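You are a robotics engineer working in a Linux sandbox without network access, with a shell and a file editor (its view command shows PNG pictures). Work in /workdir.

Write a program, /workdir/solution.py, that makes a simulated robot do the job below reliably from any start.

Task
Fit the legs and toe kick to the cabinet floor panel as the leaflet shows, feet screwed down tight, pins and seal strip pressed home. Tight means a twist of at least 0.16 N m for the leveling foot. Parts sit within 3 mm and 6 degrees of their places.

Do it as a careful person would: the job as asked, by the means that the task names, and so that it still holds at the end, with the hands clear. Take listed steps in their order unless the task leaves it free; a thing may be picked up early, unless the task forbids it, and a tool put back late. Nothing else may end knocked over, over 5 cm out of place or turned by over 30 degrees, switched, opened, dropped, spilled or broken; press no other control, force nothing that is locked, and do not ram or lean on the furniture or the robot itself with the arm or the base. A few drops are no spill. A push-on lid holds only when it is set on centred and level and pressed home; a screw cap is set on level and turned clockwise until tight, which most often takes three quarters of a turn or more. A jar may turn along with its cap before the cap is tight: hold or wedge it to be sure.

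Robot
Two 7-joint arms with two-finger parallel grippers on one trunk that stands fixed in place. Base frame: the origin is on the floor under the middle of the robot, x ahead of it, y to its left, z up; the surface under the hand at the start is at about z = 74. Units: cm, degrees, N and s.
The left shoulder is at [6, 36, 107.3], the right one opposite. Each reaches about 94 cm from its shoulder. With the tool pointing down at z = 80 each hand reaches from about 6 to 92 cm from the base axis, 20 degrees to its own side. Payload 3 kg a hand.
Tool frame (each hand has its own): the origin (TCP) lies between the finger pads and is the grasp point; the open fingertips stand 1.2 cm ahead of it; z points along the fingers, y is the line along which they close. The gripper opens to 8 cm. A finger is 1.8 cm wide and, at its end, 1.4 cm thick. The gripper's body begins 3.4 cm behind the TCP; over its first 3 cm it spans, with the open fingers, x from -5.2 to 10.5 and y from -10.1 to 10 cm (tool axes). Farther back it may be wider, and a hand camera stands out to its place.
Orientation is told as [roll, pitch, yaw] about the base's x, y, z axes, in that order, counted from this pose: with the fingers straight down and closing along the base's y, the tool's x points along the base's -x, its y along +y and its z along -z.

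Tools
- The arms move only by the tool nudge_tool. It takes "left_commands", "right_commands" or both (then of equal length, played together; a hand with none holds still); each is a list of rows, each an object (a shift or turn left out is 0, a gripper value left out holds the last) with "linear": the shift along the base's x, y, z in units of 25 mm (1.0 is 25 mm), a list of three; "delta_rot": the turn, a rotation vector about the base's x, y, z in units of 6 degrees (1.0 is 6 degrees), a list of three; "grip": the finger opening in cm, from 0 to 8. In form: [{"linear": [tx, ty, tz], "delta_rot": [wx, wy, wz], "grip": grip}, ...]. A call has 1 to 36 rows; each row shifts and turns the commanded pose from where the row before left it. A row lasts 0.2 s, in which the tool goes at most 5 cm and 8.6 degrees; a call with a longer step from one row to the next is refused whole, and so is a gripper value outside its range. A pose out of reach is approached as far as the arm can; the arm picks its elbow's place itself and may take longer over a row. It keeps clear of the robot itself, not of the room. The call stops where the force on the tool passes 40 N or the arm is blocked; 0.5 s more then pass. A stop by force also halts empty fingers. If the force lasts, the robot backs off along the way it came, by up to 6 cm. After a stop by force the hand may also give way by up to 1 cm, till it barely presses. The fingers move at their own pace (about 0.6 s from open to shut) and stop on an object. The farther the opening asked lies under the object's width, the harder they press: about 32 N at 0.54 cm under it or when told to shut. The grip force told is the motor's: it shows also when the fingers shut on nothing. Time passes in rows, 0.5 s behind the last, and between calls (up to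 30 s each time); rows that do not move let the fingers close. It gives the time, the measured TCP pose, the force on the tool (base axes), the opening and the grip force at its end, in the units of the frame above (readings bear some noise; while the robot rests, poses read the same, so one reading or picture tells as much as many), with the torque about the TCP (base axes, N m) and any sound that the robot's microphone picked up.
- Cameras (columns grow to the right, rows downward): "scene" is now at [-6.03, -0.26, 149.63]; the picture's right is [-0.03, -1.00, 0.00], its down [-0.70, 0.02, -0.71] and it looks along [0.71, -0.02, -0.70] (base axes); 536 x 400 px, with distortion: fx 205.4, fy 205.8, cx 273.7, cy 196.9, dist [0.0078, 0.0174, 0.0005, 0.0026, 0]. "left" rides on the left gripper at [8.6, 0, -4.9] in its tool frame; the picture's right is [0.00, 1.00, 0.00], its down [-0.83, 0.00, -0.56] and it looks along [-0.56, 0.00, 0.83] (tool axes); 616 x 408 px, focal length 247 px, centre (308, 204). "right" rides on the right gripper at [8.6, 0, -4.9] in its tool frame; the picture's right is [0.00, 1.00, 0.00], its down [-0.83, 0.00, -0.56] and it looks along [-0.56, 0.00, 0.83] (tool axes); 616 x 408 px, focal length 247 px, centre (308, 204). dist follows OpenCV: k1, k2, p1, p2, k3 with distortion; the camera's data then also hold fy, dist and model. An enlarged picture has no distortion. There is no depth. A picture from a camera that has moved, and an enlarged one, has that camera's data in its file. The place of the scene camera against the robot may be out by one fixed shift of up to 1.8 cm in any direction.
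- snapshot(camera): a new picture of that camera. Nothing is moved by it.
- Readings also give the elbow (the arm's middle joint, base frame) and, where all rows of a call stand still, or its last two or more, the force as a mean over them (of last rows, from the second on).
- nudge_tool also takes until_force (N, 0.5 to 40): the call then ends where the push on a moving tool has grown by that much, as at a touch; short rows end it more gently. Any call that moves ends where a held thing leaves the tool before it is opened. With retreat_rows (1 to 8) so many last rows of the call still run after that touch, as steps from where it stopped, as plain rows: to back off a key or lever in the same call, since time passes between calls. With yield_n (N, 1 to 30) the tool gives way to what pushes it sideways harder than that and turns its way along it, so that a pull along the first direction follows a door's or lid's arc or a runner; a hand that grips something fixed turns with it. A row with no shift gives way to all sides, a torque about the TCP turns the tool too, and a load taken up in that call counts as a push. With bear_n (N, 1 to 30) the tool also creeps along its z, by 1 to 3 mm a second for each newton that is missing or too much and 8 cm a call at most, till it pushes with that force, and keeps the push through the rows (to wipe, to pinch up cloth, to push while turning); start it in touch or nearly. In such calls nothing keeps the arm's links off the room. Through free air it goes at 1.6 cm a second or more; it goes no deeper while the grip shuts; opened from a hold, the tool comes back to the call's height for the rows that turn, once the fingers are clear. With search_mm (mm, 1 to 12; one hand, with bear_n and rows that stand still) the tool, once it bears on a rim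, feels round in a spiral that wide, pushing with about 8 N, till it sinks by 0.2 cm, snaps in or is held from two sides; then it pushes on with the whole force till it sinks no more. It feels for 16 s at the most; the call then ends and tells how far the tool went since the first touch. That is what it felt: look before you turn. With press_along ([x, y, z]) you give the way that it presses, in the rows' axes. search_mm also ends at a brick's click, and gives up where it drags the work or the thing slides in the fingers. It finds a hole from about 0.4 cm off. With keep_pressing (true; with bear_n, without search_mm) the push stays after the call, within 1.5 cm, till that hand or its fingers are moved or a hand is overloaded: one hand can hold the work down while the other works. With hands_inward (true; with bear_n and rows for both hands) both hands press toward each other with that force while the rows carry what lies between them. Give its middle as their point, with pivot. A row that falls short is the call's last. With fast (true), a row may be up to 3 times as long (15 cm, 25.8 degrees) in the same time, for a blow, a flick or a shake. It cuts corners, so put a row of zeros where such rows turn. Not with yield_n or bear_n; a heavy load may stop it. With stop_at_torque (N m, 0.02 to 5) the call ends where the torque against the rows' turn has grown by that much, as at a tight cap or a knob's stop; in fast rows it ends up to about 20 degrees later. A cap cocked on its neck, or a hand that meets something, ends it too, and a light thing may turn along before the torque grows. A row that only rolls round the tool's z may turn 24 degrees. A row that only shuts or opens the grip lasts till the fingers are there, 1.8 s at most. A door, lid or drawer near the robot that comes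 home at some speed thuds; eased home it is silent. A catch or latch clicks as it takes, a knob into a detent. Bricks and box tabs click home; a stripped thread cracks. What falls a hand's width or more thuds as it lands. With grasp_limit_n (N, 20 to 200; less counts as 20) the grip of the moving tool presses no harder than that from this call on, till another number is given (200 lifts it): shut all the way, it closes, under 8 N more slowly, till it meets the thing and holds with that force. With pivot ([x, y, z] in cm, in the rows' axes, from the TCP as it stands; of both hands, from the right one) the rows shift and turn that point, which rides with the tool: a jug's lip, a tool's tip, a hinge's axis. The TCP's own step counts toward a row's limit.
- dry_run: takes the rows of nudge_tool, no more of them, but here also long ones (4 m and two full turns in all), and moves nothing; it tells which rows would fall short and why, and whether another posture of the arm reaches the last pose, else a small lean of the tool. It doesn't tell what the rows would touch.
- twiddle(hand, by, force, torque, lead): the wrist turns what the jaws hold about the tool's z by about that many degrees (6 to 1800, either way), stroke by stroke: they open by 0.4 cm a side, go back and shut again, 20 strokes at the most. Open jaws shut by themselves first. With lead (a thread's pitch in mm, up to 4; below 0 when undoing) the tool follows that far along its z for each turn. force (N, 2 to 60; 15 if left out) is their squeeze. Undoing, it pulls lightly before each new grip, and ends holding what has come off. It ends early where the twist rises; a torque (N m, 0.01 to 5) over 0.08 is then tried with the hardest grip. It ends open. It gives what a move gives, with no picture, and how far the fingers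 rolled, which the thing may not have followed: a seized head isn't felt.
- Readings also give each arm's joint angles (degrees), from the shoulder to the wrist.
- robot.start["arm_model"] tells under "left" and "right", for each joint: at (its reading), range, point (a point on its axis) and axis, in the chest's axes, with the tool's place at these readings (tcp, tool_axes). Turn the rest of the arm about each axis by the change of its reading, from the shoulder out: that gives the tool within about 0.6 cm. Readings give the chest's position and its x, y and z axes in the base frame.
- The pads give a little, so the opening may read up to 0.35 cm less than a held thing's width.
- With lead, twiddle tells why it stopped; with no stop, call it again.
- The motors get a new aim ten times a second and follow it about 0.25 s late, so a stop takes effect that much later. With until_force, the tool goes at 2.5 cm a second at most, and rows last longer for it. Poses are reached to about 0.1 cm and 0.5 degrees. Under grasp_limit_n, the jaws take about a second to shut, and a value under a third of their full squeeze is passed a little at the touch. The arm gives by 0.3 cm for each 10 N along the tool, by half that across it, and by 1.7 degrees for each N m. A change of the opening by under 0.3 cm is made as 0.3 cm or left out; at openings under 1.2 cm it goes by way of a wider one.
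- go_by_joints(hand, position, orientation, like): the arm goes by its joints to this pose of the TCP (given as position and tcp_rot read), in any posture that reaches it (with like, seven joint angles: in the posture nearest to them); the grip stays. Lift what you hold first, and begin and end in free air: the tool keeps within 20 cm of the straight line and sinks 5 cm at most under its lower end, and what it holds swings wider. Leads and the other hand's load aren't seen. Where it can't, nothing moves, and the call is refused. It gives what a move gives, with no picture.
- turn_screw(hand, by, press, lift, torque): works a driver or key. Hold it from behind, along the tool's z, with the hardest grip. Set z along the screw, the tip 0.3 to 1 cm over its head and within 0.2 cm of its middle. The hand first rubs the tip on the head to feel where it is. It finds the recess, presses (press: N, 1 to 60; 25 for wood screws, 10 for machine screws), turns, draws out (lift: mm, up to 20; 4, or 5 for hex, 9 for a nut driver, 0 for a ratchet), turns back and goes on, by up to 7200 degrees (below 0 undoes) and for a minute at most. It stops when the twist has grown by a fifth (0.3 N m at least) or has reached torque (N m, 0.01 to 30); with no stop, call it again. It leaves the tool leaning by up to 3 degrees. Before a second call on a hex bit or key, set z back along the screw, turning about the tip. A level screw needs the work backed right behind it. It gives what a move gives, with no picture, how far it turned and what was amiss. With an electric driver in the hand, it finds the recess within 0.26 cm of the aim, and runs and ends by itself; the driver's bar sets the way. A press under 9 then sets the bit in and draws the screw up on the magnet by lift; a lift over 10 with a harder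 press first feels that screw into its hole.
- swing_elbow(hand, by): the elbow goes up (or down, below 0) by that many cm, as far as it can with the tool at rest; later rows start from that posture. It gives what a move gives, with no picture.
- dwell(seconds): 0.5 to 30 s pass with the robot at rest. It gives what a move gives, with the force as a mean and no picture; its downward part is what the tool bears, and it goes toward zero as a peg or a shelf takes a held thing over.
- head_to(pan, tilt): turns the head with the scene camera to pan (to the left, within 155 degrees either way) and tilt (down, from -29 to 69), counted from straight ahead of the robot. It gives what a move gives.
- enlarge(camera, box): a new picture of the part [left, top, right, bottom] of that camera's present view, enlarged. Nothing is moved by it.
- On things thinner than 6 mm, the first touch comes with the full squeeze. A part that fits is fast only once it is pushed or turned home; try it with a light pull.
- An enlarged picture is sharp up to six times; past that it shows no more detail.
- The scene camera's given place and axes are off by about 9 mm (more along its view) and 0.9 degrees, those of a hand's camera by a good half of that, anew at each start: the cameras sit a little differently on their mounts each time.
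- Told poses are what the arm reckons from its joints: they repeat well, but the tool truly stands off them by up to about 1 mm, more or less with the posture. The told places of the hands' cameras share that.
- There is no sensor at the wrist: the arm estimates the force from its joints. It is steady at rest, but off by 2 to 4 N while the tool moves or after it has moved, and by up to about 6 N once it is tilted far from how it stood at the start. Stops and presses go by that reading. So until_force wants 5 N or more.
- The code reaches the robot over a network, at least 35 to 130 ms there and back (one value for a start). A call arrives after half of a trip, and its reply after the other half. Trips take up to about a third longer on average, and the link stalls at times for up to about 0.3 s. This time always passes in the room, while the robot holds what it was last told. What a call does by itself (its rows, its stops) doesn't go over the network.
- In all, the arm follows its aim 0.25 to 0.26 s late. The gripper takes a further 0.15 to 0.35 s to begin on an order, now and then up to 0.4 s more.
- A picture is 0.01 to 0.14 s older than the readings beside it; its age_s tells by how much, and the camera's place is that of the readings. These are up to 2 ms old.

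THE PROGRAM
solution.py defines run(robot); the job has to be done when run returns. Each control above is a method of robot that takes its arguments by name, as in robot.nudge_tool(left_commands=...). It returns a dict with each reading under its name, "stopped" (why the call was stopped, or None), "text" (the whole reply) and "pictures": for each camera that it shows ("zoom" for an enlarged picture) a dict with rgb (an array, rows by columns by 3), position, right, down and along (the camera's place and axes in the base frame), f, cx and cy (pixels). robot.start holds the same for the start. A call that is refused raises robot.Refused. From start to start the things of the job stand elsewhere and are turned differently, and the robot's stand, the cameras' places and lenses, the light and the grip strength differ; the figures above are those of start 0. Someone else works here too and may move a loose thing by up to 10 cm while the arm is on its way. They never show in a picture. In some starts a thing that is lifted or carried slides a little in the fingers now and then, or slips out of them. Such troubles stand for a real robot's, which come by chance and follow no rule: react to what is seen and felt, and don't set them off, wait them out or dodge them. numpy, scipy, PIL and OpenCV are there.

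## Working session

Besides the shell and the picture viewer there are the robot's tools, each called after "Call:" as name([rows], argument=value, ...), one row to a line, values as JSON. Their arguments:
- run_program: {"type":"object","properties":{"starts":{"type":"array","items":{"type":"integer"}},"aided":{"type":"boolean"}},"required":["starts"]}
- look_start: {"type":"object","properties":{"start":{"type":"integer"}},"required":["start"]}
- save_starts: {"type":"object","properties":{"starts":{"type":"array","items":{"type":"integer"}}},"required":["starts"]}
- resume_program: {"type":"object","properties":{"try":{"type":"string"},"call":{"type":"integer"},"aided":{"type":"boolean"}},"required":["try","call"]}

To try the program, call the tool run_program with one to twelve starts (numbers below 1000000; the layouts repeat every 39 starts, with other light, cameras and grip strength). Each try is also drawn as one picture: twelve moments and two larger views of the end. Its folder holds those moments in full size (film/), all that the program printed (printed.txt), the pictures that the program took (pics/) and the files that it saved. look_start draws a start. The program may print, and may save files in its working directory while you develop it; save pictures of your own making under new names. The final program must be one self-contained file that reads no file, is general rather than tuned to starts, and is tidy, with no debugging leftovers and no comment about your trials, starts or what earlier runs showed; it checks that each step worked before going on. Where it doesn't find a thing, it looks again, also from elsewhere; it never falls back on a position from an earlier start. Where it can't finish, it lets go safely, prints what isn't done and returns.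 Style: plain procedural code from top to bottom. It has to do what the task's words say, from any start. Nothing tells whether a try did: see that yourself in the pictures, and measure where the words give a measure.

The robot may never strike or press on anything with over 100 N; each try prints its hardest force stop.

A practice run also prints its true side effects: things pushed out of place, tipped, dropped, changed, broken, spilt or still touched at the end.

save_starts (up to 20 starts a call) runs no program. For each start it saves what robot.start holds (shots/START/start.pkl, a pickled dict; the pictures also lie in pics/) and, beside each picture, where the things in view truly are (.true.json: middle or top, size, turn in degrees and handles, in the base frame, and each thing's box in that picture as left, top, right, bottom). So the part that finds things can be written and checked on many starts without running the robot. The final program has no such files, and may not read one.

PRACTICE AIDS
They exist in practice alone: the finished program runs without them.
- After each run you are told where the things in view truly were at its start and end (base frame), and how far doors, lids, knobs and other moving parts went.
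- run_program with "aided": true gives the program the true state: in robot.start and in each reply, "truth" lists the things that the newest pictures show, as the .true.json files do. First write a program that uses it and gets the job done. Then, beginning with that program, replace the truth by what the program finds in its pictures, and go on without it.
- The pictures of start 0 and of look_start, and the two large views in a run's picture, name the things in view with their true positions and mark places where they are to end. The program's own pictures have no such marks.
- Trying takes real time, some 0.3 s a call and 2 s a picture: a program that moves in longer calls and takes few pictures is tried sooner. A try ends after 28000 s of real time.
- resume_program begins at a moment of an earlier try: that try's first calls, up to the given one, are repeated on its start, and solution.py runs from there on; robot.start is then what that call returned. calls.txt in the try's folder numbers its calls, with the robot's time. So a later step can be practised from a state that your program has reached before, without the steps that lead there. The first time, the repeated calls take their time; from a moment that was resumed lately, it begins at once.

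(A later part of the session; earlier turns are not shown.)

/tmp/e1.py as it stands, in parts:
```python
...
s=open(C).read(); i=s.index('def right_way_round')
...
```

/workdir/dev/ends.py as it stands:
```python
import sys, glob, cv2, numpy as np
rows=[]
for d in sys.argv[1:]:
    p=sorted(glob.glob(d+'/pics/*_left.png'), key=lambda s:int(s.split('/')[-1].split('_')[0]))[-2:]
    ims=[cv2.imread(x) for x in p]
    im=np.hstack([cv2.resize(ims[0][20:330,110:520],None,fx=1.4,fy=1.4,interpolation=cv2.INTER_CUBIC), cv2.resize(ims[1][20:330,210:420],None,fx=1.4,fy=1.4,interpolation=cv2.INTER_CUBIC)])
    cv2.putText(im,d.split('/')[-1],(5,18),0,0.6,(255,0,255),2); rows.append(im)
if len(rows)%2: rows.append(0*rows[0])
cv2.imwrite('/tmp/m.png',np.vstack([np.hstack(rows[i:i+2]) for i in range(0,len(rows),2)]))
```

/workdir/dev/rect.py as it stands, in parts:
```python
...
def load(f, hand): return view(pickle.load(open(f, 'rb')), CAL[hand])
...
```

View /tmp/m.png

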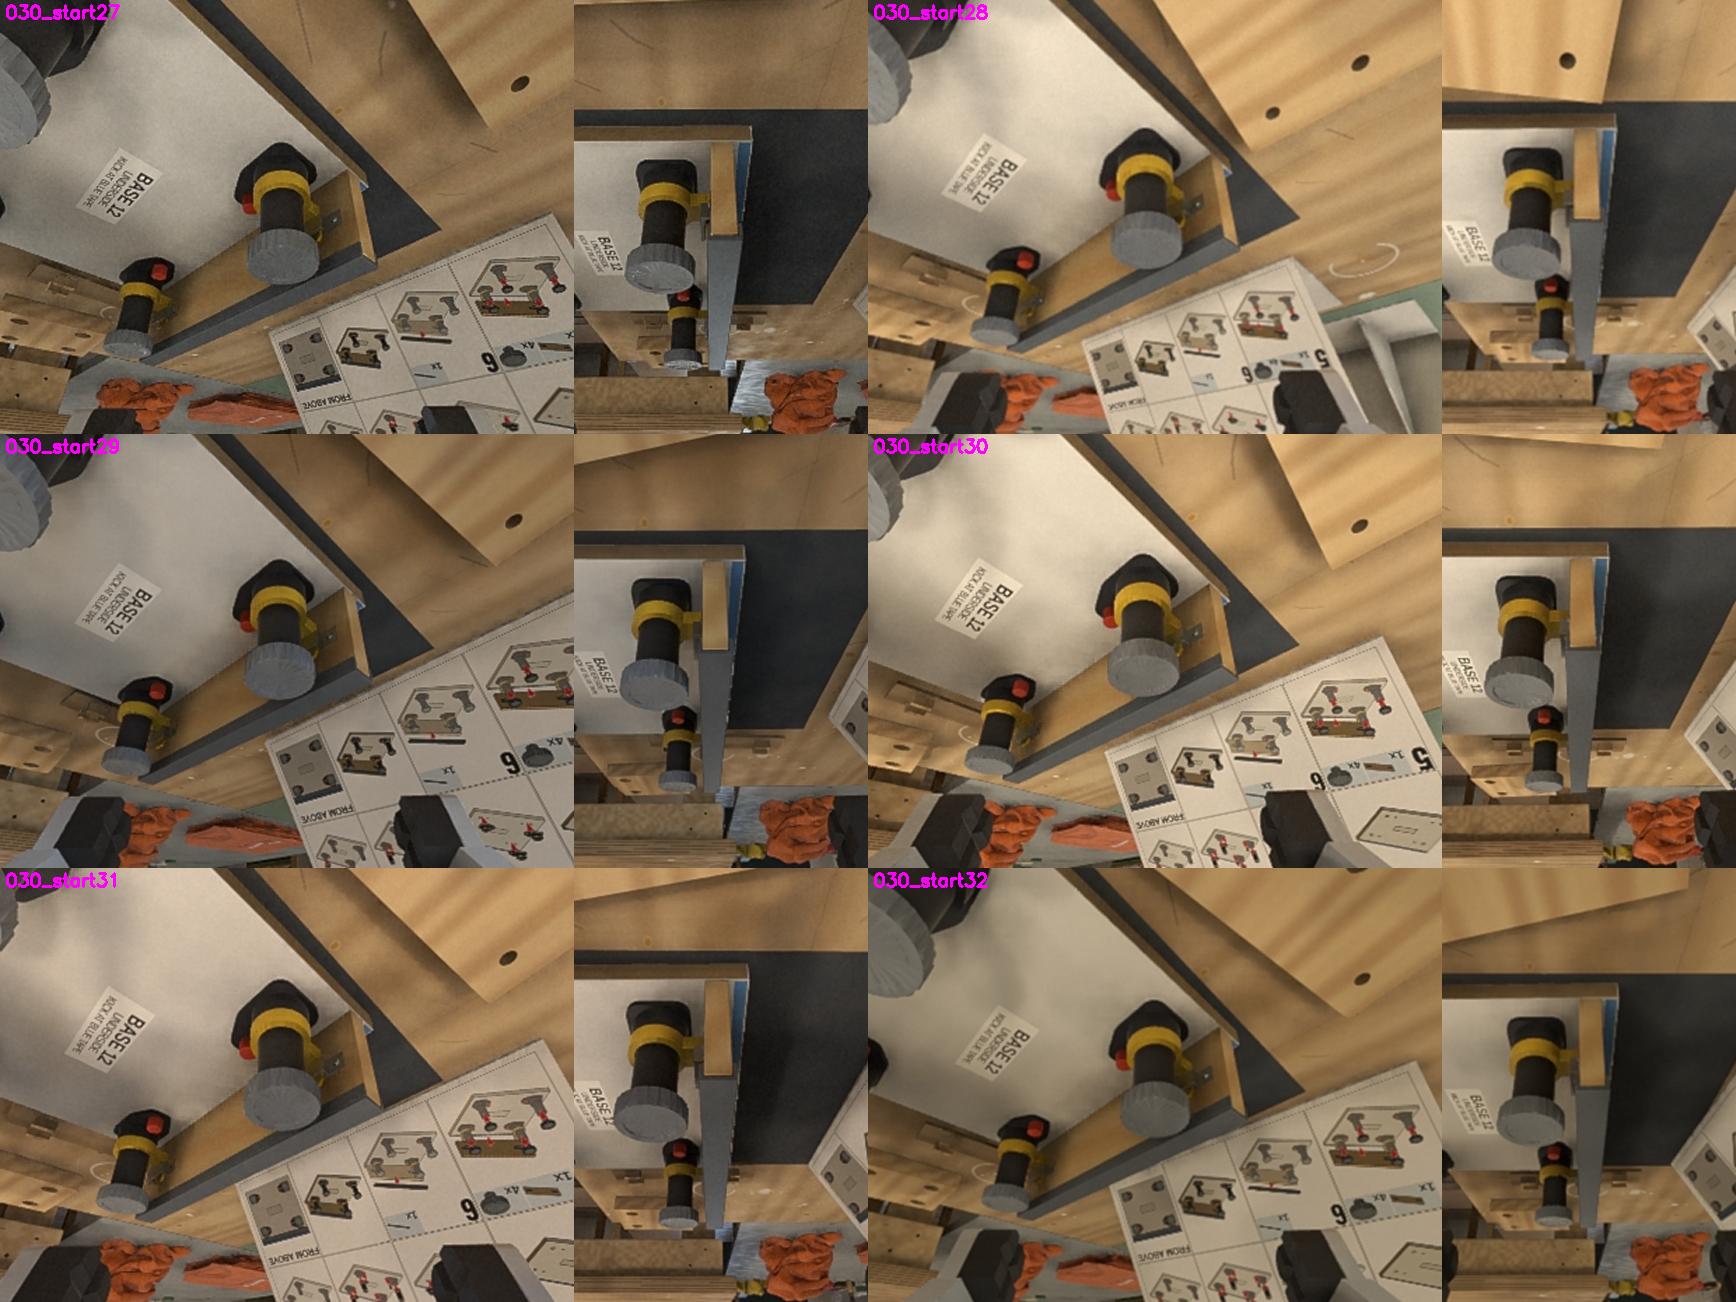

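```bash
cd /workdir; ls runs/030_start27; for s in 27 28; do echo $s; awk '{printf "%s", substr($4,1,1)=="n"?".":($4=="snapshot"?"S":($4=="twiddle"?"T":"d"))} END{print ""}' runs/030_start$s/calls.txt | cut -c1-260; done; awk '{printf "%s", substr($4,1,1)=="n"?".":($4=="snapshot"?"S":($4=="twiddle"?"T":"d"))} END{print ""}' runs/028_start208/calls.txt | cut -c1-260; grep -n "CHECKPOINT pin\|CHECKPOINT leg3\|pressed" runs/028_start208/log.txt | head -12; grep -h "pressed" runs/02[5-8]_*/log.txt | awk '{print $4}' | sort | uniq -c
```

```text
calls.txt
film
film.png
pics
printed.txt
solution.py
27
..S.S.S.S.S.S.S.S.S.S.S..S.S.S.S.S.S.S.S.S.S.S.S.....S.....S.S.....S.....S.S..S......S.S.....S......S.S.....S.....S.S.....S.....S.....S.S.....S.....S.....S.S.....S.....S.....S.S.....S.....S.....S.S.....S......S.S.....S.....Sd.S.....S......Sd.S.....S.....S...S.
28
..S.S.S.S.S.S.S.S.S.S.S..S.S.S.S.S.S.S.S.S.S.S.S.....S......S.S.....S.....S.S..S......S.S.....S.....S.S.....S.....S.S.....S.....S.....S.S.....S.....S.....S.S.....S.....S.....S.S.....S.....S.....S.S.....S.....S.S.....S.....Sd.S.....S.....Sd.S.....S.....S..S....
..S.S.S.S.S.S.S.S.S.S.S..S.S.S.S.S.S.S.S.S.S.S.S.....S.....S.S.....S.....S.S..S......S.S.....S.....S.S.....S.....S.S.....S.....S.....S.S.....S.......S.....S.S.....S.....S.....S.S.....S.......S.....S.S.....S.....S.S.....S.....S.S.....S.....Sd.S.....S.....S..S..
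189:[114 254] CHECKPOINT pin0_0 call 114
217:[132 288] pressed 24 0.17
222:[134 289] CHECKPOINT pin1_0 call 134
253:[154 325] pressed 24 0.155
258:[156 326] CHECKPOINT pin2_0 call 156
286:[174 360] pressed 24 0.182
291:[176 360] CHECKPOINT pin3_0 call 176
322:[196 397] pressed 24 0.183
327:[198 398] CHECKPOINT leg3_0 call 198
627:[394 1194] pressed 24 0.161
632:[398 1202] pressed 24 0.161
639:[404 1218] pressed 24 0.06
    208 24
     22 38
```

Call:
run_program(starts=[33,34,35,36,37,38], aided=false)

```text
start 33: the program ran to its end; ended at 1271 s after 422 calls; force stops 0; side effects: none; picture: runs/031_start33/film.png
truly, at the start (base frame, cm): cabinet floor panel middle [72.5, -0.1, 74.9], turned -98.0 degrees; leg socket middle [61.6, 36.3, 77.1], turned -87.0 degrees; cabinet leg middle [93.6, 32.7, 77.6], turned -80.0 degrees; leg socket middle [62.2, 24.8, 77.1], turned -87.0 degrees; cabinet leg middle [84.8, 38.4, 77.6], turned -72.0 degrees; leg socket middle [69.5, 36.7, 77.1], turned -87.0 degrees; cabinet leg middle [93.2, 25.3, 77.6], turned -84.0 degrees; leg socket middle [70.2, 25.3, 77.1], turned -87.0 degrees; cabinet leg middle [85.4, 21.5, 77.6], turned -80.0 degrees; toe kick clip middle [90.3, -34.9, 75.7], turned -90.0 degrees; toe kick clip middle [81.1, -37.0, 75.7], turned -123.0 degrees; toe kick board middle [71.2, -22.1, 78.7], turned -2.0 degrees; locking pin middle [76.4, 39.3, 76.3], turned -87.0 degrees; leveling foot middle [59.0, -33.6, 76.3], turned -92.0 degrees; locking pin middle [76.7, 33.8, 76.3], turned -87.0 degrees; leveling foot middle [58.8, -41.8, 76.3], turned -92.0 degrees
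truly, at the end (base frame, cm): cabinet floor panel middle [61.9, -0.1, 74.9], turned -89.0 degrees; leg socket middle [52.5, -10.2, 76.3], turned 89.0 degrees; cabinet leg middle [52.3, 11.0, 79.9], turned -92.0 degrees; leg socket middle [52.3, 9.9, 76.3], turned -91.0 degrees; cabinet leg middle [69.3, 11.2, 79.9], turned -93.0 degrees; leg socket middle [69.5, -10.0, 76.3], turned 89.0 degrees; cabinet leg middle [52.5, -11.3, 79.9], turned -92.0 degrees; leg socket middle [69.3, 10.1, 76.3], turned -91.0 degrees; cabinet leg middle [69.5, -11.2, 79.9], turned -93.0 degrees; toe kick clip middle [70.2, -11.2, 79.7], turned -90.0 degrees; toe kick clip middle [70.0, 11.3, 79.7], turned -90.0 degrees; toe kick board middle [73.3, 0.1, 79.9], turned -89.0 degrees; locking pin middle [69.5, -7.6, 76.0], turned -132.0 degrees; leveling foot middle [69.3, 11.2, 83.2], turned 117.0 degrees; locking pin middle [69.3, 7.6, 76.0], turned -161.0 degrees; leveling foot middle [69.5, -11.2, 83.2], turned -130.0 degrees
the clip is not where it was
Done.

start 34: the program ran to its end; ended at 1273 s after 422 calls; force stops 0; side effects: none; picture: runs/031_start34/film.png
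truly, at the start (base frame, cm): cabinet floor panel middle [72.6, -0.9, 74.9], turned -97.0 degrees; leg socket middle [58.1, 39.8, 77.1], turned -94.0 degrees; cabinet leg middle [84.4, 42.8, 77.6], turned -63.0 degrees; leg socket middle [57.3, 28.3, 77.1], turned -94.0 degrees; cabinet leg middle [94.9, 28.0, 77.6], turned -114.0 degrees; leg socket middle [66.1, 39.2, 77.1], turned -94.0 degrees; cabinet leg middle [80.3, 33.1, 77.6], turned -64.0 degrees; leg socket middle [65.2, 27.7, 77.1], turned -94.0 degrees; cabinet leg middle [80.3, 23.8, 77.6], turned -114.0 degrees; toe kick clip middle [76.0, -34.2, 75.7], turned -70.0 degrees; toe kick clip middle [80.7, -42.8, 75.7], turned -75.0 degrees; toe kick board middle [73.3, -22.6, 78.7], turned -1.0 degrees; locking pin middle [73.2, 40.8, 76.3], turned -94.0 degrees; leveling foot middle [59.1, -35.1, 76.3], turned -92.0 degrees; locking pin middle [72.8, 35.3, 76.3], turned -94.0 degrees; leveling foot middle [58.9, -43.3, 76.3], turned -92.0 degrees
truly, at the end (base frame, cm): cabinet floor panel middle [62.4, 0.0, 74.9], turned -90.0 degrees; leg socket middle [52.9, -10.0, 76.3], turned 89.0 degrees; cabinet leg middle [52.8, -11.2, 79.9], turned -92.0 degrees; leg socket middle [52.9, 10.1, 76.3], turned -91.0 degrees; cabinet leg middle [52.9, 11.2, 79.9], turned -93.0 degrees; leg socket middle [69.9, -10.0, 76.3], turned 89.0 degrees; cabinet leg middle [69.9, 11.2, 79.9], turned -92.0 degrees; leg socket middle [69.9, 10.1, 76.3], turned -90.0 degrees; cabinet leg middle [69.9, -11.2, 79.9], turned 178.0 degrees; toe kick clip middle [70.6, 11.2, 79.7], turned -90.0 degrees; toe kick clip middle [70.6, -11.2, 79.7], turned -90.0 degrees; toe kick board middle [73.8, 0.1, 79.9], turned -90.0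 degrees; locking pin middle [69.9, -7.6, 76.0], turned -140.0 degrees; leveling foot middle [69.9, 11.2, 83.2], turned -121.0 degrees; locking pin middle [69.9, 7.6, 76.0], turned -155.0 degrees; leveling foot middle [69.9, -11.2, 83.2], turned -124.0 degrees
Done.

start 35: the program ran to its end; ended at 1253 s after 415 calls; force stops 0; side effects: none; picture: runs/031_start35/film.png
truly, at the start (base frame, cm): cabinet floor panel middle [69.3, -0.4, 74.9], turned -90.0 degrees; leg socket middle [60.5, 35.3, 77.1], turned -88.0 degrees; cabinet leg middle [92.3, 38.1, 77.6], turned -100.0 degrees; leg socket middle [60.8, 23.8, 77.1], turned -88.0 degrees; cabinet leg middle [83.9, 34.5, 77.6], turned -104.0 degrees; leg socket middle [68.5, 35.6, 77.1], turned -88.0 degrees; cabinet leg middle [88.7, 24.8, 77.6], turned -86.0 degrees; leg socket middle [68.8, 24.1, 77.1], turned -88.0 degrees; cabinet leg middle [87.6, 19.4, 77.6], turned -101.0 degrees; toe kick clip middle [75.1, -34.4, 75.7], turned -75.0 degrees; toe kick clip middle [90.1, -36.6, 75.7], turned -108.0 degrees; toe kick board middle [73.3, -22.2, 78.7], turned 1.0 degrees; locking pin middle [75.4, 37.9, 76.3], turned -88.0 degrees; leveling foot middle [58.0, -34.7, 76.3], turned -93.0 degrees; locking pin middle [75.6, 32.4, 76.3], turned -88.0 degrees; leveling foot middle [57.6, -42.9, 76.3], turned -93.0 degrees
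truly, at the end (base frame, cm): cabinet floor panel middle [62.4, 0.0, 74.9], turned -90.0 degrees; leg socket middle [53.0, -10.1, 76.3], turned 89.0 degrees; cabinet leg middle [52.9, 11.2, 79.9], turned -93.0 degrees; leg socket middle [52.9, 10.1, 76.3], turned -91.0 degrees; cabinet leg middle [69.9, 11.2, 79.9], turned -91.0 degrees; leg socket middle [70.0, -10.0, 76.3], turned 89.0 degrees; cabinet leg middle [52.9, -11.2, 79.9], turned -93.0 degrees; leg socket middle [69.9, 10.1, 76.3], turned -91.0 degrees; cabinet leg middle [69.9, -11.1, 79.9], turned -92.0 degrees; toe kick clip middle [70.6, 11.3, 79.7], turned -90.0 degrees; toe kick clip middle [70.6, -11.1, 79.7], turned -90.0 degrees; toe kick board middle [73.8, 0.1, 79.9], turned -90.0 degrees; locking pin middle [70.0, -7.5, 76.1], turned -130.0 degrees; leveling foot middle [69.9, 11.2, 83.2], turned -107.0 degrees; locking pin middle [69.9, 7.7, 76.0], turned -148.0 degrees; leveling foot middle [69.9, -11.1, 83.2], turned 116.0 degrees
Done.

start 36: the program ran to its end; ended at 1269 s after 420 calls; force stops 0; side effects: none; picture: runs/031_start36/film.png
truly, at the start (base frame, cm): cabinet floor panel middle [71.7, 0.3, 74.9], turned -96.0 degrees; leg socket middle [58.2, 36.6, 77.1], turned -91.0 degrees; cabinet leg middle [86.7, 41.7, 77.6], turned -76.0 degrees; leg socket middle [58.0, 25.1, 77.1], turned -91.0 degrees; cabinet leg middle [85.7, 33.9, 77.6], turned -123.0 degrees; leg socket middle [66.2, 36.4, 77.1], turned -91.0 degrees; cabinet leg middle [84.4, 26.1, 77.6], turned -91.0 degrees; leg socket middle [66.0, 24.9, 77.1], turned -91.0 degrees; cabinet leg middle [86.6, 20.2, 77.6], turned -81.0 degrees; toe kick clip middle [76.3, -33.3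, 75.7], turned -86.0 degrees; toe kick clip middle [88.7, -40.9, 75.7], turned -62.0 degrees; toe kick board middle [75.2, -22.5, 78.7], turned 0.0 degrees; locking pin middle [73.2, 38.4, 76.3], turned -91.0 degrees; leveling foot middle [57.6, -33.3, 76.3], turned -94.0 degrees; locking pin middle [73.1, 33.0, 76.3], turned -91.0 degrees; leveling foot middle [57.0, -41.5, 76.3], turned -94.0 degrees
truly, at the end (base frame, cm): cabinet floor panel middle [62.2, 0.4, 74.9], turned -89.0 degrees; leg socket middle [52.9, -9.8, 76.3], turned 89.0 degrees; cabinet leg middle [52.6, 11.4, 79.9], turned -90.0 degrees; leg socket middle [52.6, 10.3, 76.3], turned -90.0 degrees; cabinet leg middle [52.8, -11.0, 79.9], turned 177.0 degrees; leg socket middle [69.9, -9.6, 76.3], turned 90.0 degrees; cabinet leg middle [69.9, -10.7, 79.9], turned -91.0 degrees; leg socket middle [69.6, 10.5, 76.3], turned -90.0 degrees; cabinet leg middle [69.6, 11.7, 79.9], turned -92.0 degrees; toe kick clip middle [70.2, 11.7, 79.7], turned -89.0 degrees; toe kick clip middle [70.6, -10.7, 79.7], turned -89.0 degrees; toe kick board middle [73.6, 0.6, 79.9], turned -89.0 degrees; locking pin middle [69.8, -7.1, 76.0], turned -134.0 degrees; leveling foot middle [69.6, 11.7, 83.2], turned -174.0 degrees; locking pin middle [69.6, 8.1, 76.0], turned -136.0 degrees; leveling foot middle [69.9, -10.7, 83.2], turned 111.0 degrees
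Done.

start 37: the program ran to its end; ended at 1261 s after 407 calls; force stops 0; side effects: none; picture: runs/031_start37/film.png
truly, at the start (base frame, cm): cabinet floor panel middle [69.9, -1.2, 74.9], turned -89.0 degrees; leg socket middle [59.4, 35.0, 77.1], turned -94.0 degrees; cabinet leg middle [88.4, 41.0, 77.6], turned -79.0 degrees; leg socket middle [58.5, 23.5, 77.1], turned -94.0 degrees; cabinet leg middle [81.6, 32.6, 77.6], turned -79.0 degrees; leg socket middle [67.3, 34.4, 77.1], turned -94.0 degrees; cabinet leg middle [92.8, 20.0, 77.6], turned -58.0 degrees; leg socket middle [66.5, 22.9, 77.1], turned -94.0 degrees; cabinet leg middle [80.5, 23.0, 77.6], turned -95.0 degrees; toe kick clip middle [79.2, -35.3, 75.7], turned -72.0 degrees; toe kick clip middle [81.6, -43.0, 75.7], turned -69.0 degrees; toe kick board middle [71.1, -21.5, 78.7], turned 2.0 degrees; locking pin middle [74.5, 36.0, 76.3], turned -94.0 degrees; leveling foot middle [57.8, -35.8, 76.3], turned -87.0 degrees; locking pin middle [74.1, 30.5, 76.3], turned -94.0 degrees; leveling foot middle [58.3, -44.0, 76.3], turned -87.0 degrees
truly, at the end (base frame, cm): cabinet floor panel middle [62.3, 0.0, 74.9], turned -90.0 degrees; leg socket middle [52.8, -10.1, 76.3], turned 89.0 degrees; cabinet leg middle [52.8, 11.2, 79.9], turned -93.0 degrees; leg socket middle [52.8, 10.0, 76.3], turned -91.0 degrees; cabinet leg middle [69.7, 11.2, 79.9], turned -92.0 degrees; leg socket middle [69.8, -10.1, 76.3], turned 89.0 degrees; cabinet leg middle [52.7, -11.2, 79.9], turned -92.0 degrees; leg socket middle [69.7, 10.1, 76.3], turned -90.0 degrees; cabinet leg middle [69.8, -11.2, 79.9], turned -92.0 degrees; toe kick clip middle [70.5, 11.2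, 79.7], turned -90.0 degrees; toe kick clip middle [70.5, -11.2, 79.7], turned -90.0 degrees; toe kick board middle [73.7, 0.1, 79.9], turned -90.0 degrees; locking pin middle [69.8, -7.6, 76.0], turned -125.0 degrees; leveling foot middle [69.7, 11.2, 83.2], turned -148.0 degrees; locking pin middle [69.8, 7.6, 76.0], turned -155.0 degrees; leveling foot middle [69.8, -11.2, 83.2], turned 129.0 degrees
Done.

start 38: the program ran to its end; ended at 1255 s after 427 calls; force stops 0; side effects: none; picture: runs/031_start38/film.png
truly, at the start (base frame, cm): cabinet floor panel middle [71.8, 0.1, 74.9], turned -92.0 degrees; leg socket middle [61.7, 38.5, 77.1], turned -90.0 degrees; cabinet leg middle [94.1, 37.6, 77.6], turned -79.0 degrees; leg socket middle [61.7, 27.0, 77.1], turned -90.0 degrees; cabinet leg middle [87.2, 36.8, 77.6], turned -91.0 degrees; leg socket middle [69.7, 38.5, 77.1], turned -90.0 degrees; cabinet leg middle [85.2, 31.4, 77.6], turned -92.0 degrees; leg socket middle [69.7, 27.0, 77.1], turned -90.0 degrees; cabinet leg middle [84.5, 21.1, 77.6], turned -72.0 degrees; toe kick clip middle [84.9, -35.0, 75.7], turned -103.0 degrees; toe kick clip middle [74.6, -40.2, 75.7], turned -80.0 degrees; toe kick board middle [73.2, -21.5, 78.7], turned 4.0 degrees; locking pin middle [76.7, 40.7, 76.3], turned -90.0 degrees; leveling foot middle [56.7, -35.3, 76.3], turned -85.0 degrees; locking pin middle [76.7, 35.2, 76.3], turned -90.0 degrees; leveling foot middle [57.4, -43.4, 76.3], turned -85.0 degrees
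truly, at the end (base frame, cm): cabinet floor panel middle [62.3, -0.3, 74.9], turned -90.0 degrees; leg socket middle [52.9, -10.4, 76.3], turned 89.0 degrees; cabinet leg middle [52.8, 10.8, 79.9], turned -92.0 degrees; leg socket middle [52.7, 9.7, 76.3], turned -91.0 degrees; cabinet leg middle [52.8, -11.6, 79.9], turned 177.0 degrees; leg socket middle [69.9, -10.3, 76.3], turned 89.0 degrees; cabinet leg middle [69.7, 11.0, 79.9], turned -93.0 degrees; leg socket middle [69.7, 9.8, 76.3], turned -91.0 degrees; cabinet leg middle [69.8, -11.4, 79.9], turned -93.0 degrees; toe kick clip middle [70.5, -11.4, 79.7], turned -90.0 degrees; toe kick clip middle [70.5, 11.0, 79.7], turned -90.0 degrees; toe kick board middle [73.7, -0.3, 79.9], turned -90.0 degrees; locking pin middle [69.8, -7.8, 76.0], turned -136.0 degrees; leveling foot middle [69.7, 11.0, 83.2], turned -116.0 degrees; locking pin middle [69.7, 7.4, 76.0], turned -135.0 degrees; leveling foot middle [69.8, -11.4, 83.2], turned -150.0 degrees
the pin slipped out of the fingers
Done.
```

```bash
cd /workdir; cmp solution.py dev/final_030.py && echo same; for d in runs/030_start27 runs/031_start35; do echo $d; awk '{printf "%s", substr($4,1,1)=="n"?".":($4=="snapshot"?"S":($4=="twiddle"?"T":"d"))} END{print ""}' $d/calls.txt | cut -c112-215; done; for d in runs/03[01]_*; do echo $d twiddles $(grep -c twiddle $d/calls.txt) $(cat $d/printed.txt | tr '\n' ';'); done; python3 dev/ends.py runs/031_start*; cp /tmp/m.png /tmp/ends31.png
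python3 - <<'E'
import glob, cv2, numpy as np
ims=[]
for d in sorted(glob.glob('/workdir/runs/03[01]_*')):
    im=cv2.imread(d+'/film.png')[690:880,1040:1265]
    im=cv2.resize(im,None,fx=2,fy=2,interpolation=cv2.INTER_CUBIC); cv2.putText(im,d[-7:],(5,18),0,0.6,(255,255,255),2); ims.append(im)
cv2.imwrite('/tmp/near.png',np.vstack([np.hstack(ims[i:i+4]) for i in range(0,12,4)]))
E
ls runs/031_start38/film | tail -4
```

```text
same
runs/030_start27
...S.S.....S.....S.....S.S.....S.....S.....S.S.....S.....S.....S.S.....S.....S.....S.S.....S......S.S...
runs/031_start35
....S.S.....S.....S.....S.S.....S.......S.....S.S.....S.....S.....S.S.....S.....S.....Sd.S.....S.....S.S
runs/030_start27 twiddles 8 Done.;
runs/030_start28 twiddles 8 Done.;
runs/030_start29 twiddles 8 Done.;
runs/030_start30 twiddles 8 Done.;
runs/030_start31 twiddles 8 Done.;
runs/030_start32 twiddles 8 Done.;
runs/031_start33 twiddles 8 the clip is not where it was;Done.;
runs/031_start34 twiddles 8 Done.;
runs/031_start35 twiddles 8 Done.;
runs/031_start36 twiddles 8 Done.;
runs/031_start37 twiddles 8 Done.;
runs/031_start38 twiddles 8 the pin slipped out of the fingers;Done.;
08_515s.png
09_706s.png
10_1039s.png
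11_1255s.png
```

View /tmp/ends31.png

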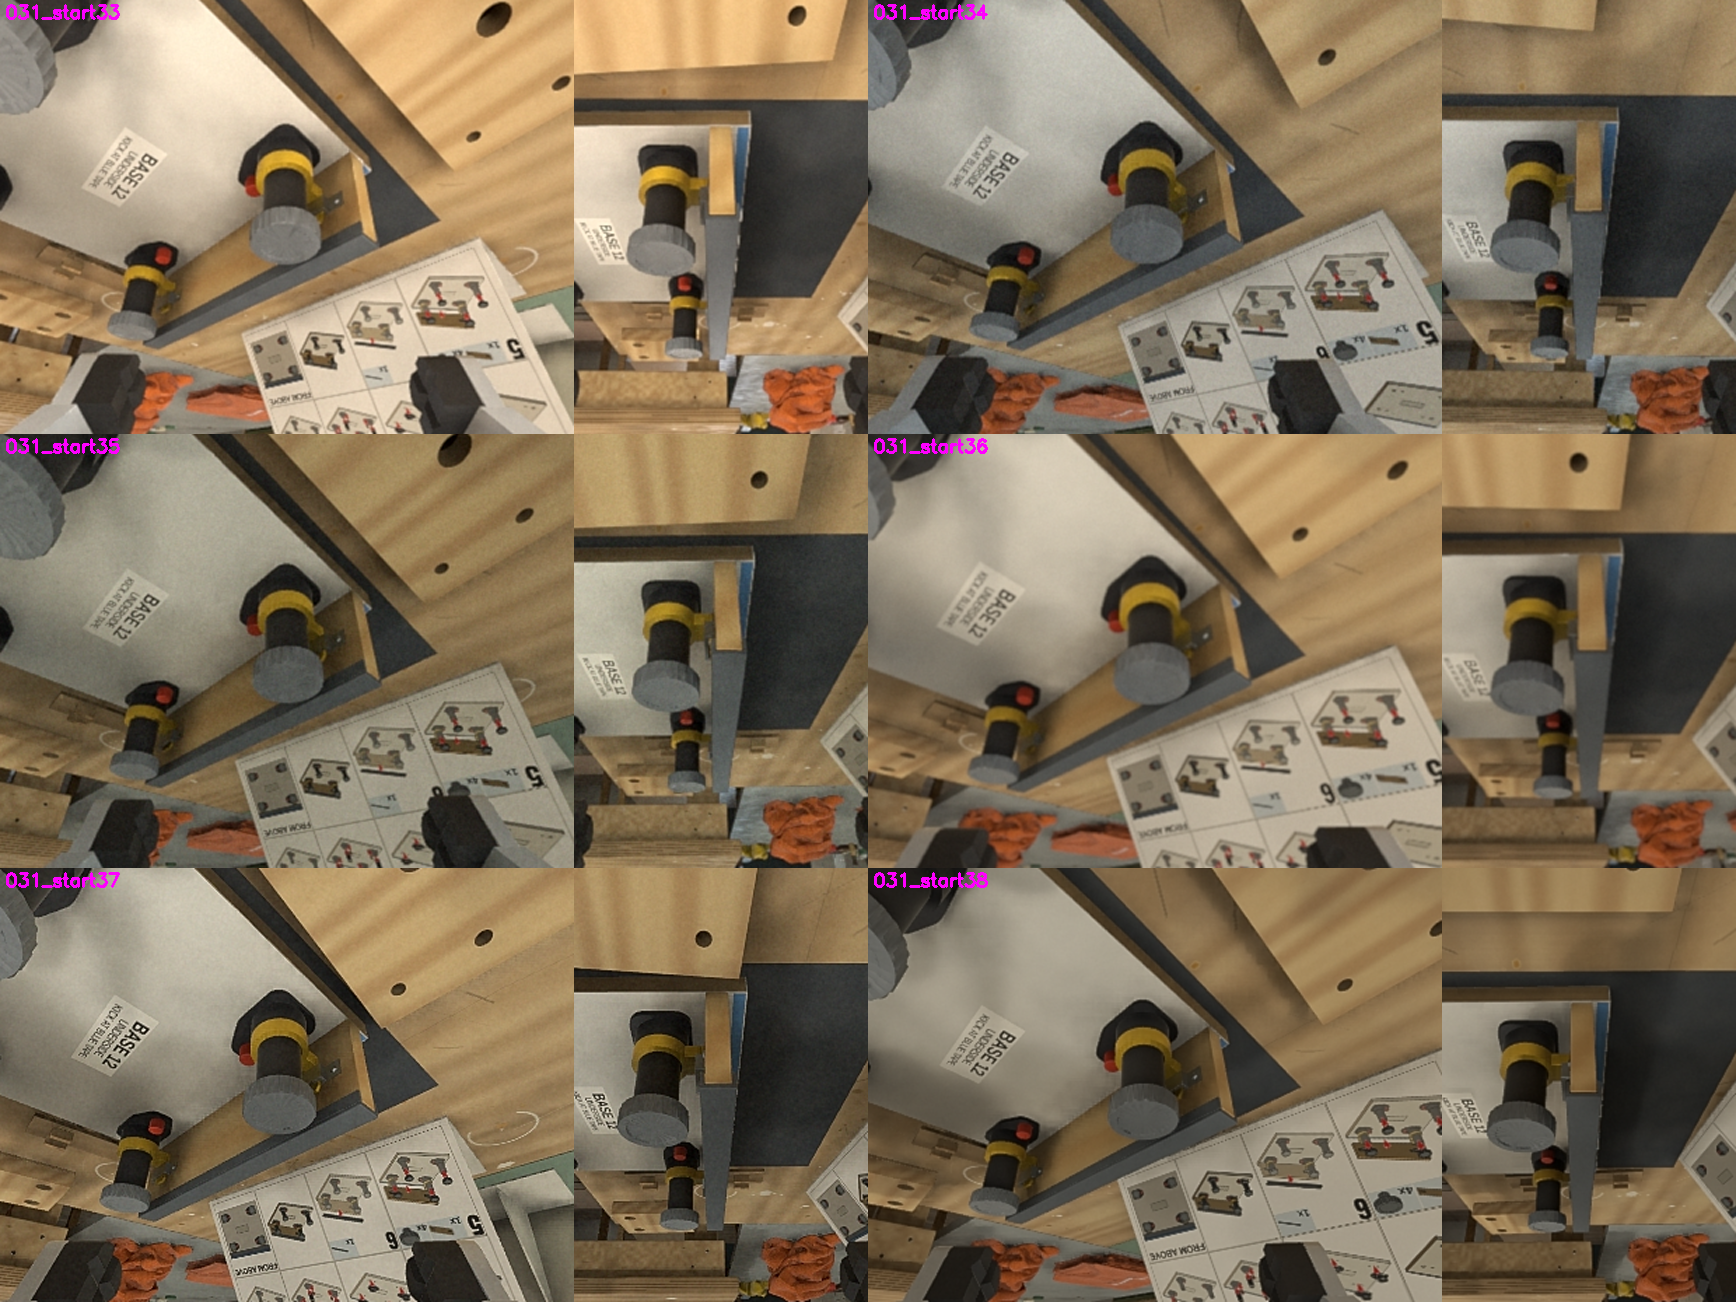

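View /tmp/near.png

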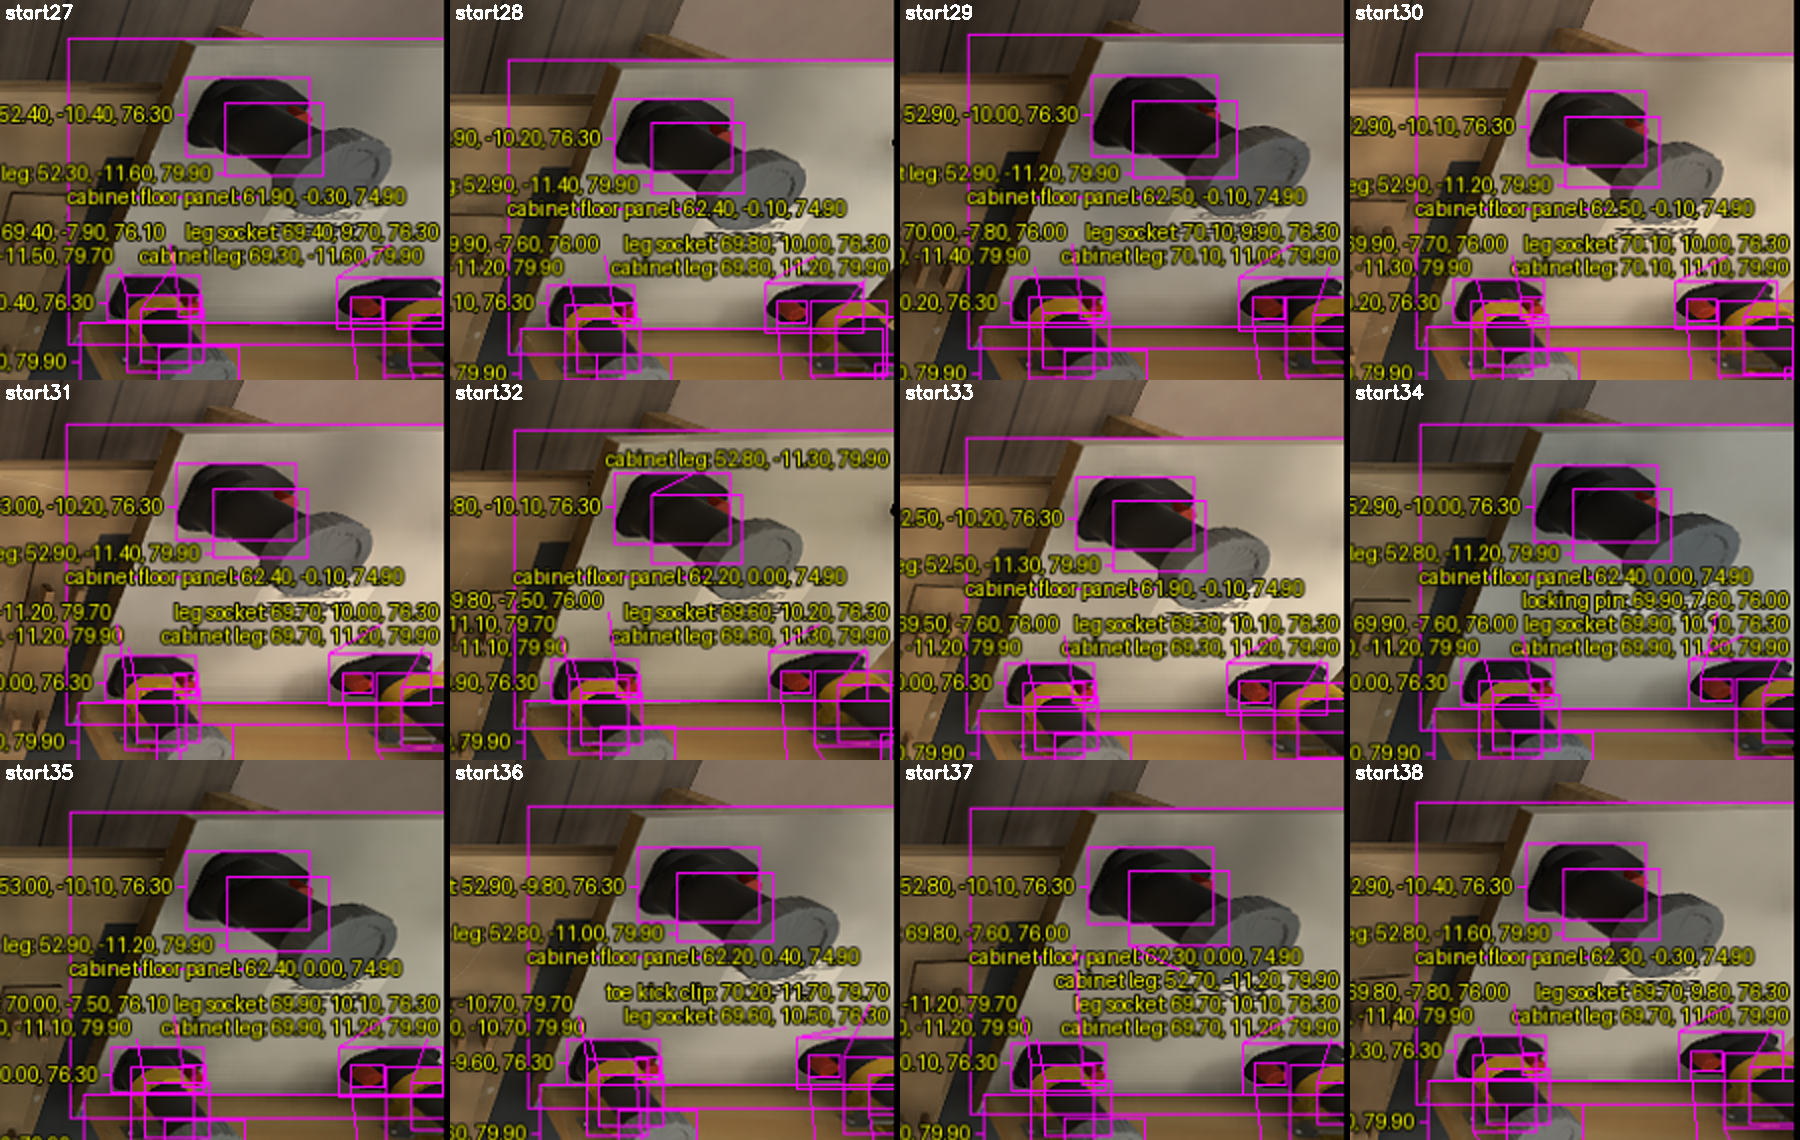

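```bash
cd /workdir; python3 - <<'E'
import glob, cv2, json, numpy as np
ims=[]
for d in sorted(glob.glob('/workdir/runs/03[01]_*')):
    calls=[l.split()[3] for l in open(d+'/calls.txt')]
    tw=[i for i,c in enumerate(calls) if c=='twiddle']
    pics=sorted((p for p in glob.glob(d+'/pics/*.json') if 'true' not in p and not p.split('/')[-1].startswith('000')), key=lambda s:int(s.split('/')[-1].split('_')[0]))
    best=None
    for p in pics[-16:]:
        j=json.load(open(p))
        if 'scene' in p: continue
        R=np.array([j[k] for k in ('right','down','along')]); q=R@(np.array([52.8,10.5,81])-j['position'])
        if q[2]<8: continue
        uv=q[:2]/q[2]*247+[308,204]
        side=abs(R[2]@[0,0,1])
        if 70<uv[0]<546 and 60<uv[1]<330 and q[2]>15 and (best is None or q[2]<best[0]): best=(q[2],p,uv)
    if best is None: print(d,'none'); ims.append(np.zeros((360,360,3),np.uint8)); continue
    im=cv2.imread(best[1][:-4]+'png'); u,v=best[2]; s=360/(247*16/best[0])
    im=cv2.warpAffine(im,np.array([[s,0,180-s*u],[0,s,180-s*v]]),(360,360),flags=cv2.INTER_CUBIC)
    cv2.putText(im,d[-7:]+' '+best[1].split('/')[-1][:-5],(5,18),0,0.55,(255,0,255),2); ims.append(im)
cv2.imwrite('/tmp/near.png',np.vstack([np.hstack(ims[i:i+4]) for i in range(0,12,4)]))
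E
cmp solution.py runs/031_start38/solution.py && echo "solution.py is the tried file"; awk 'length>120' solution.py | wc -l; grep -c -E "DEV|truth|pickle" solution.py
```

```text
solution.py is the tried file
0
0
```

View /tmp/near.png

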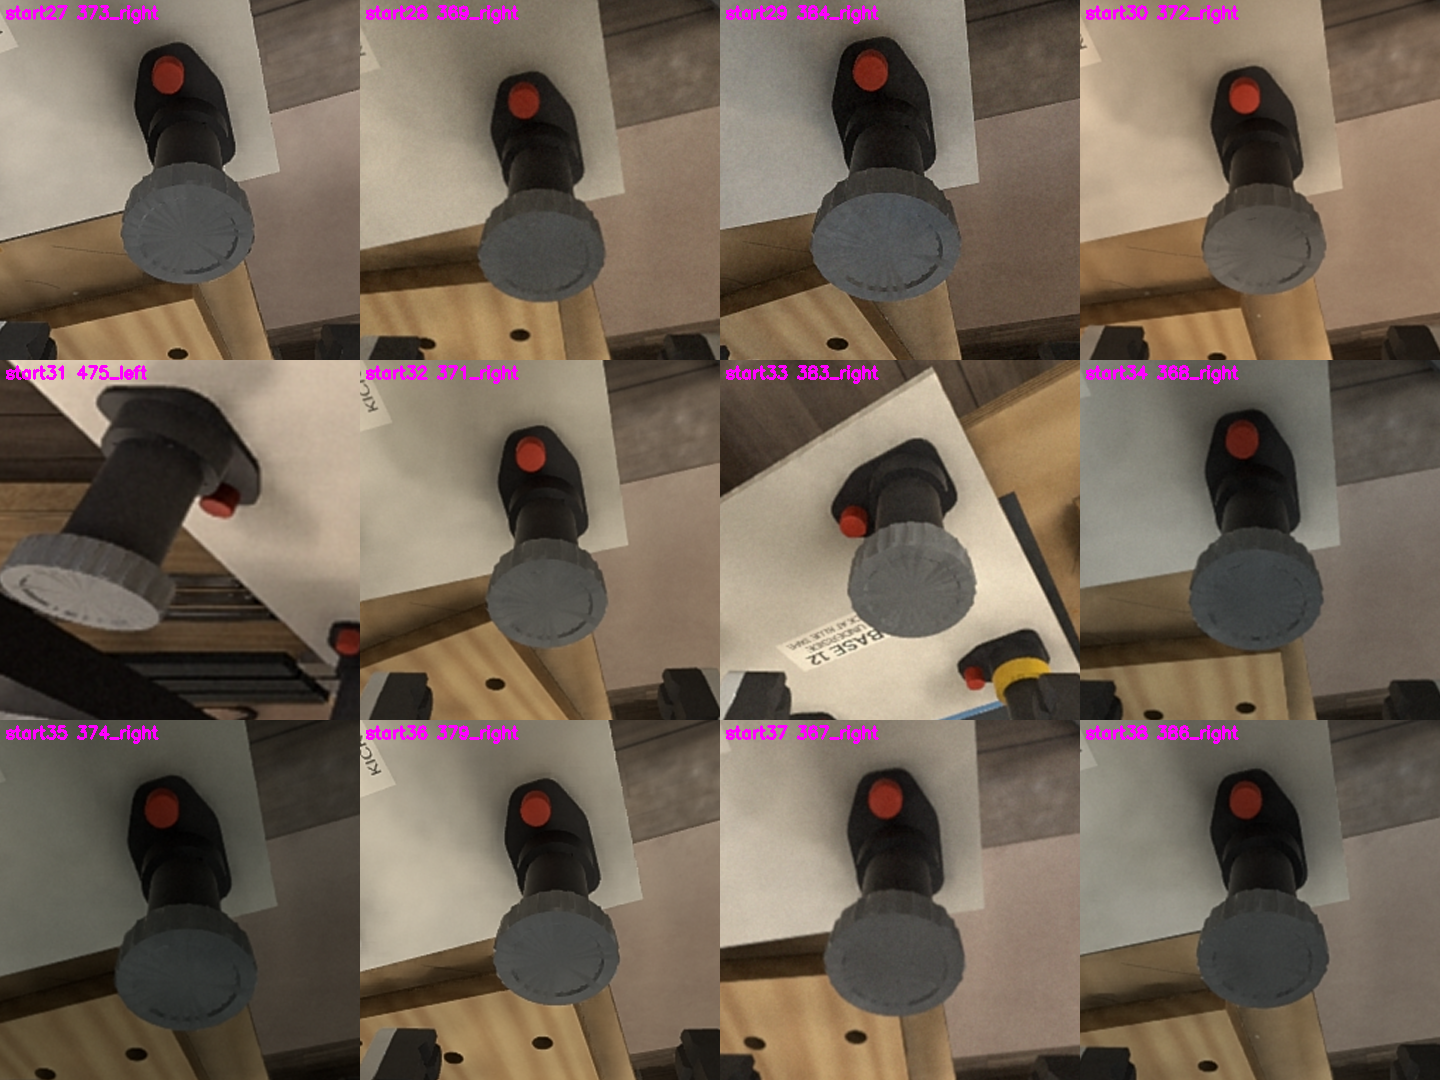

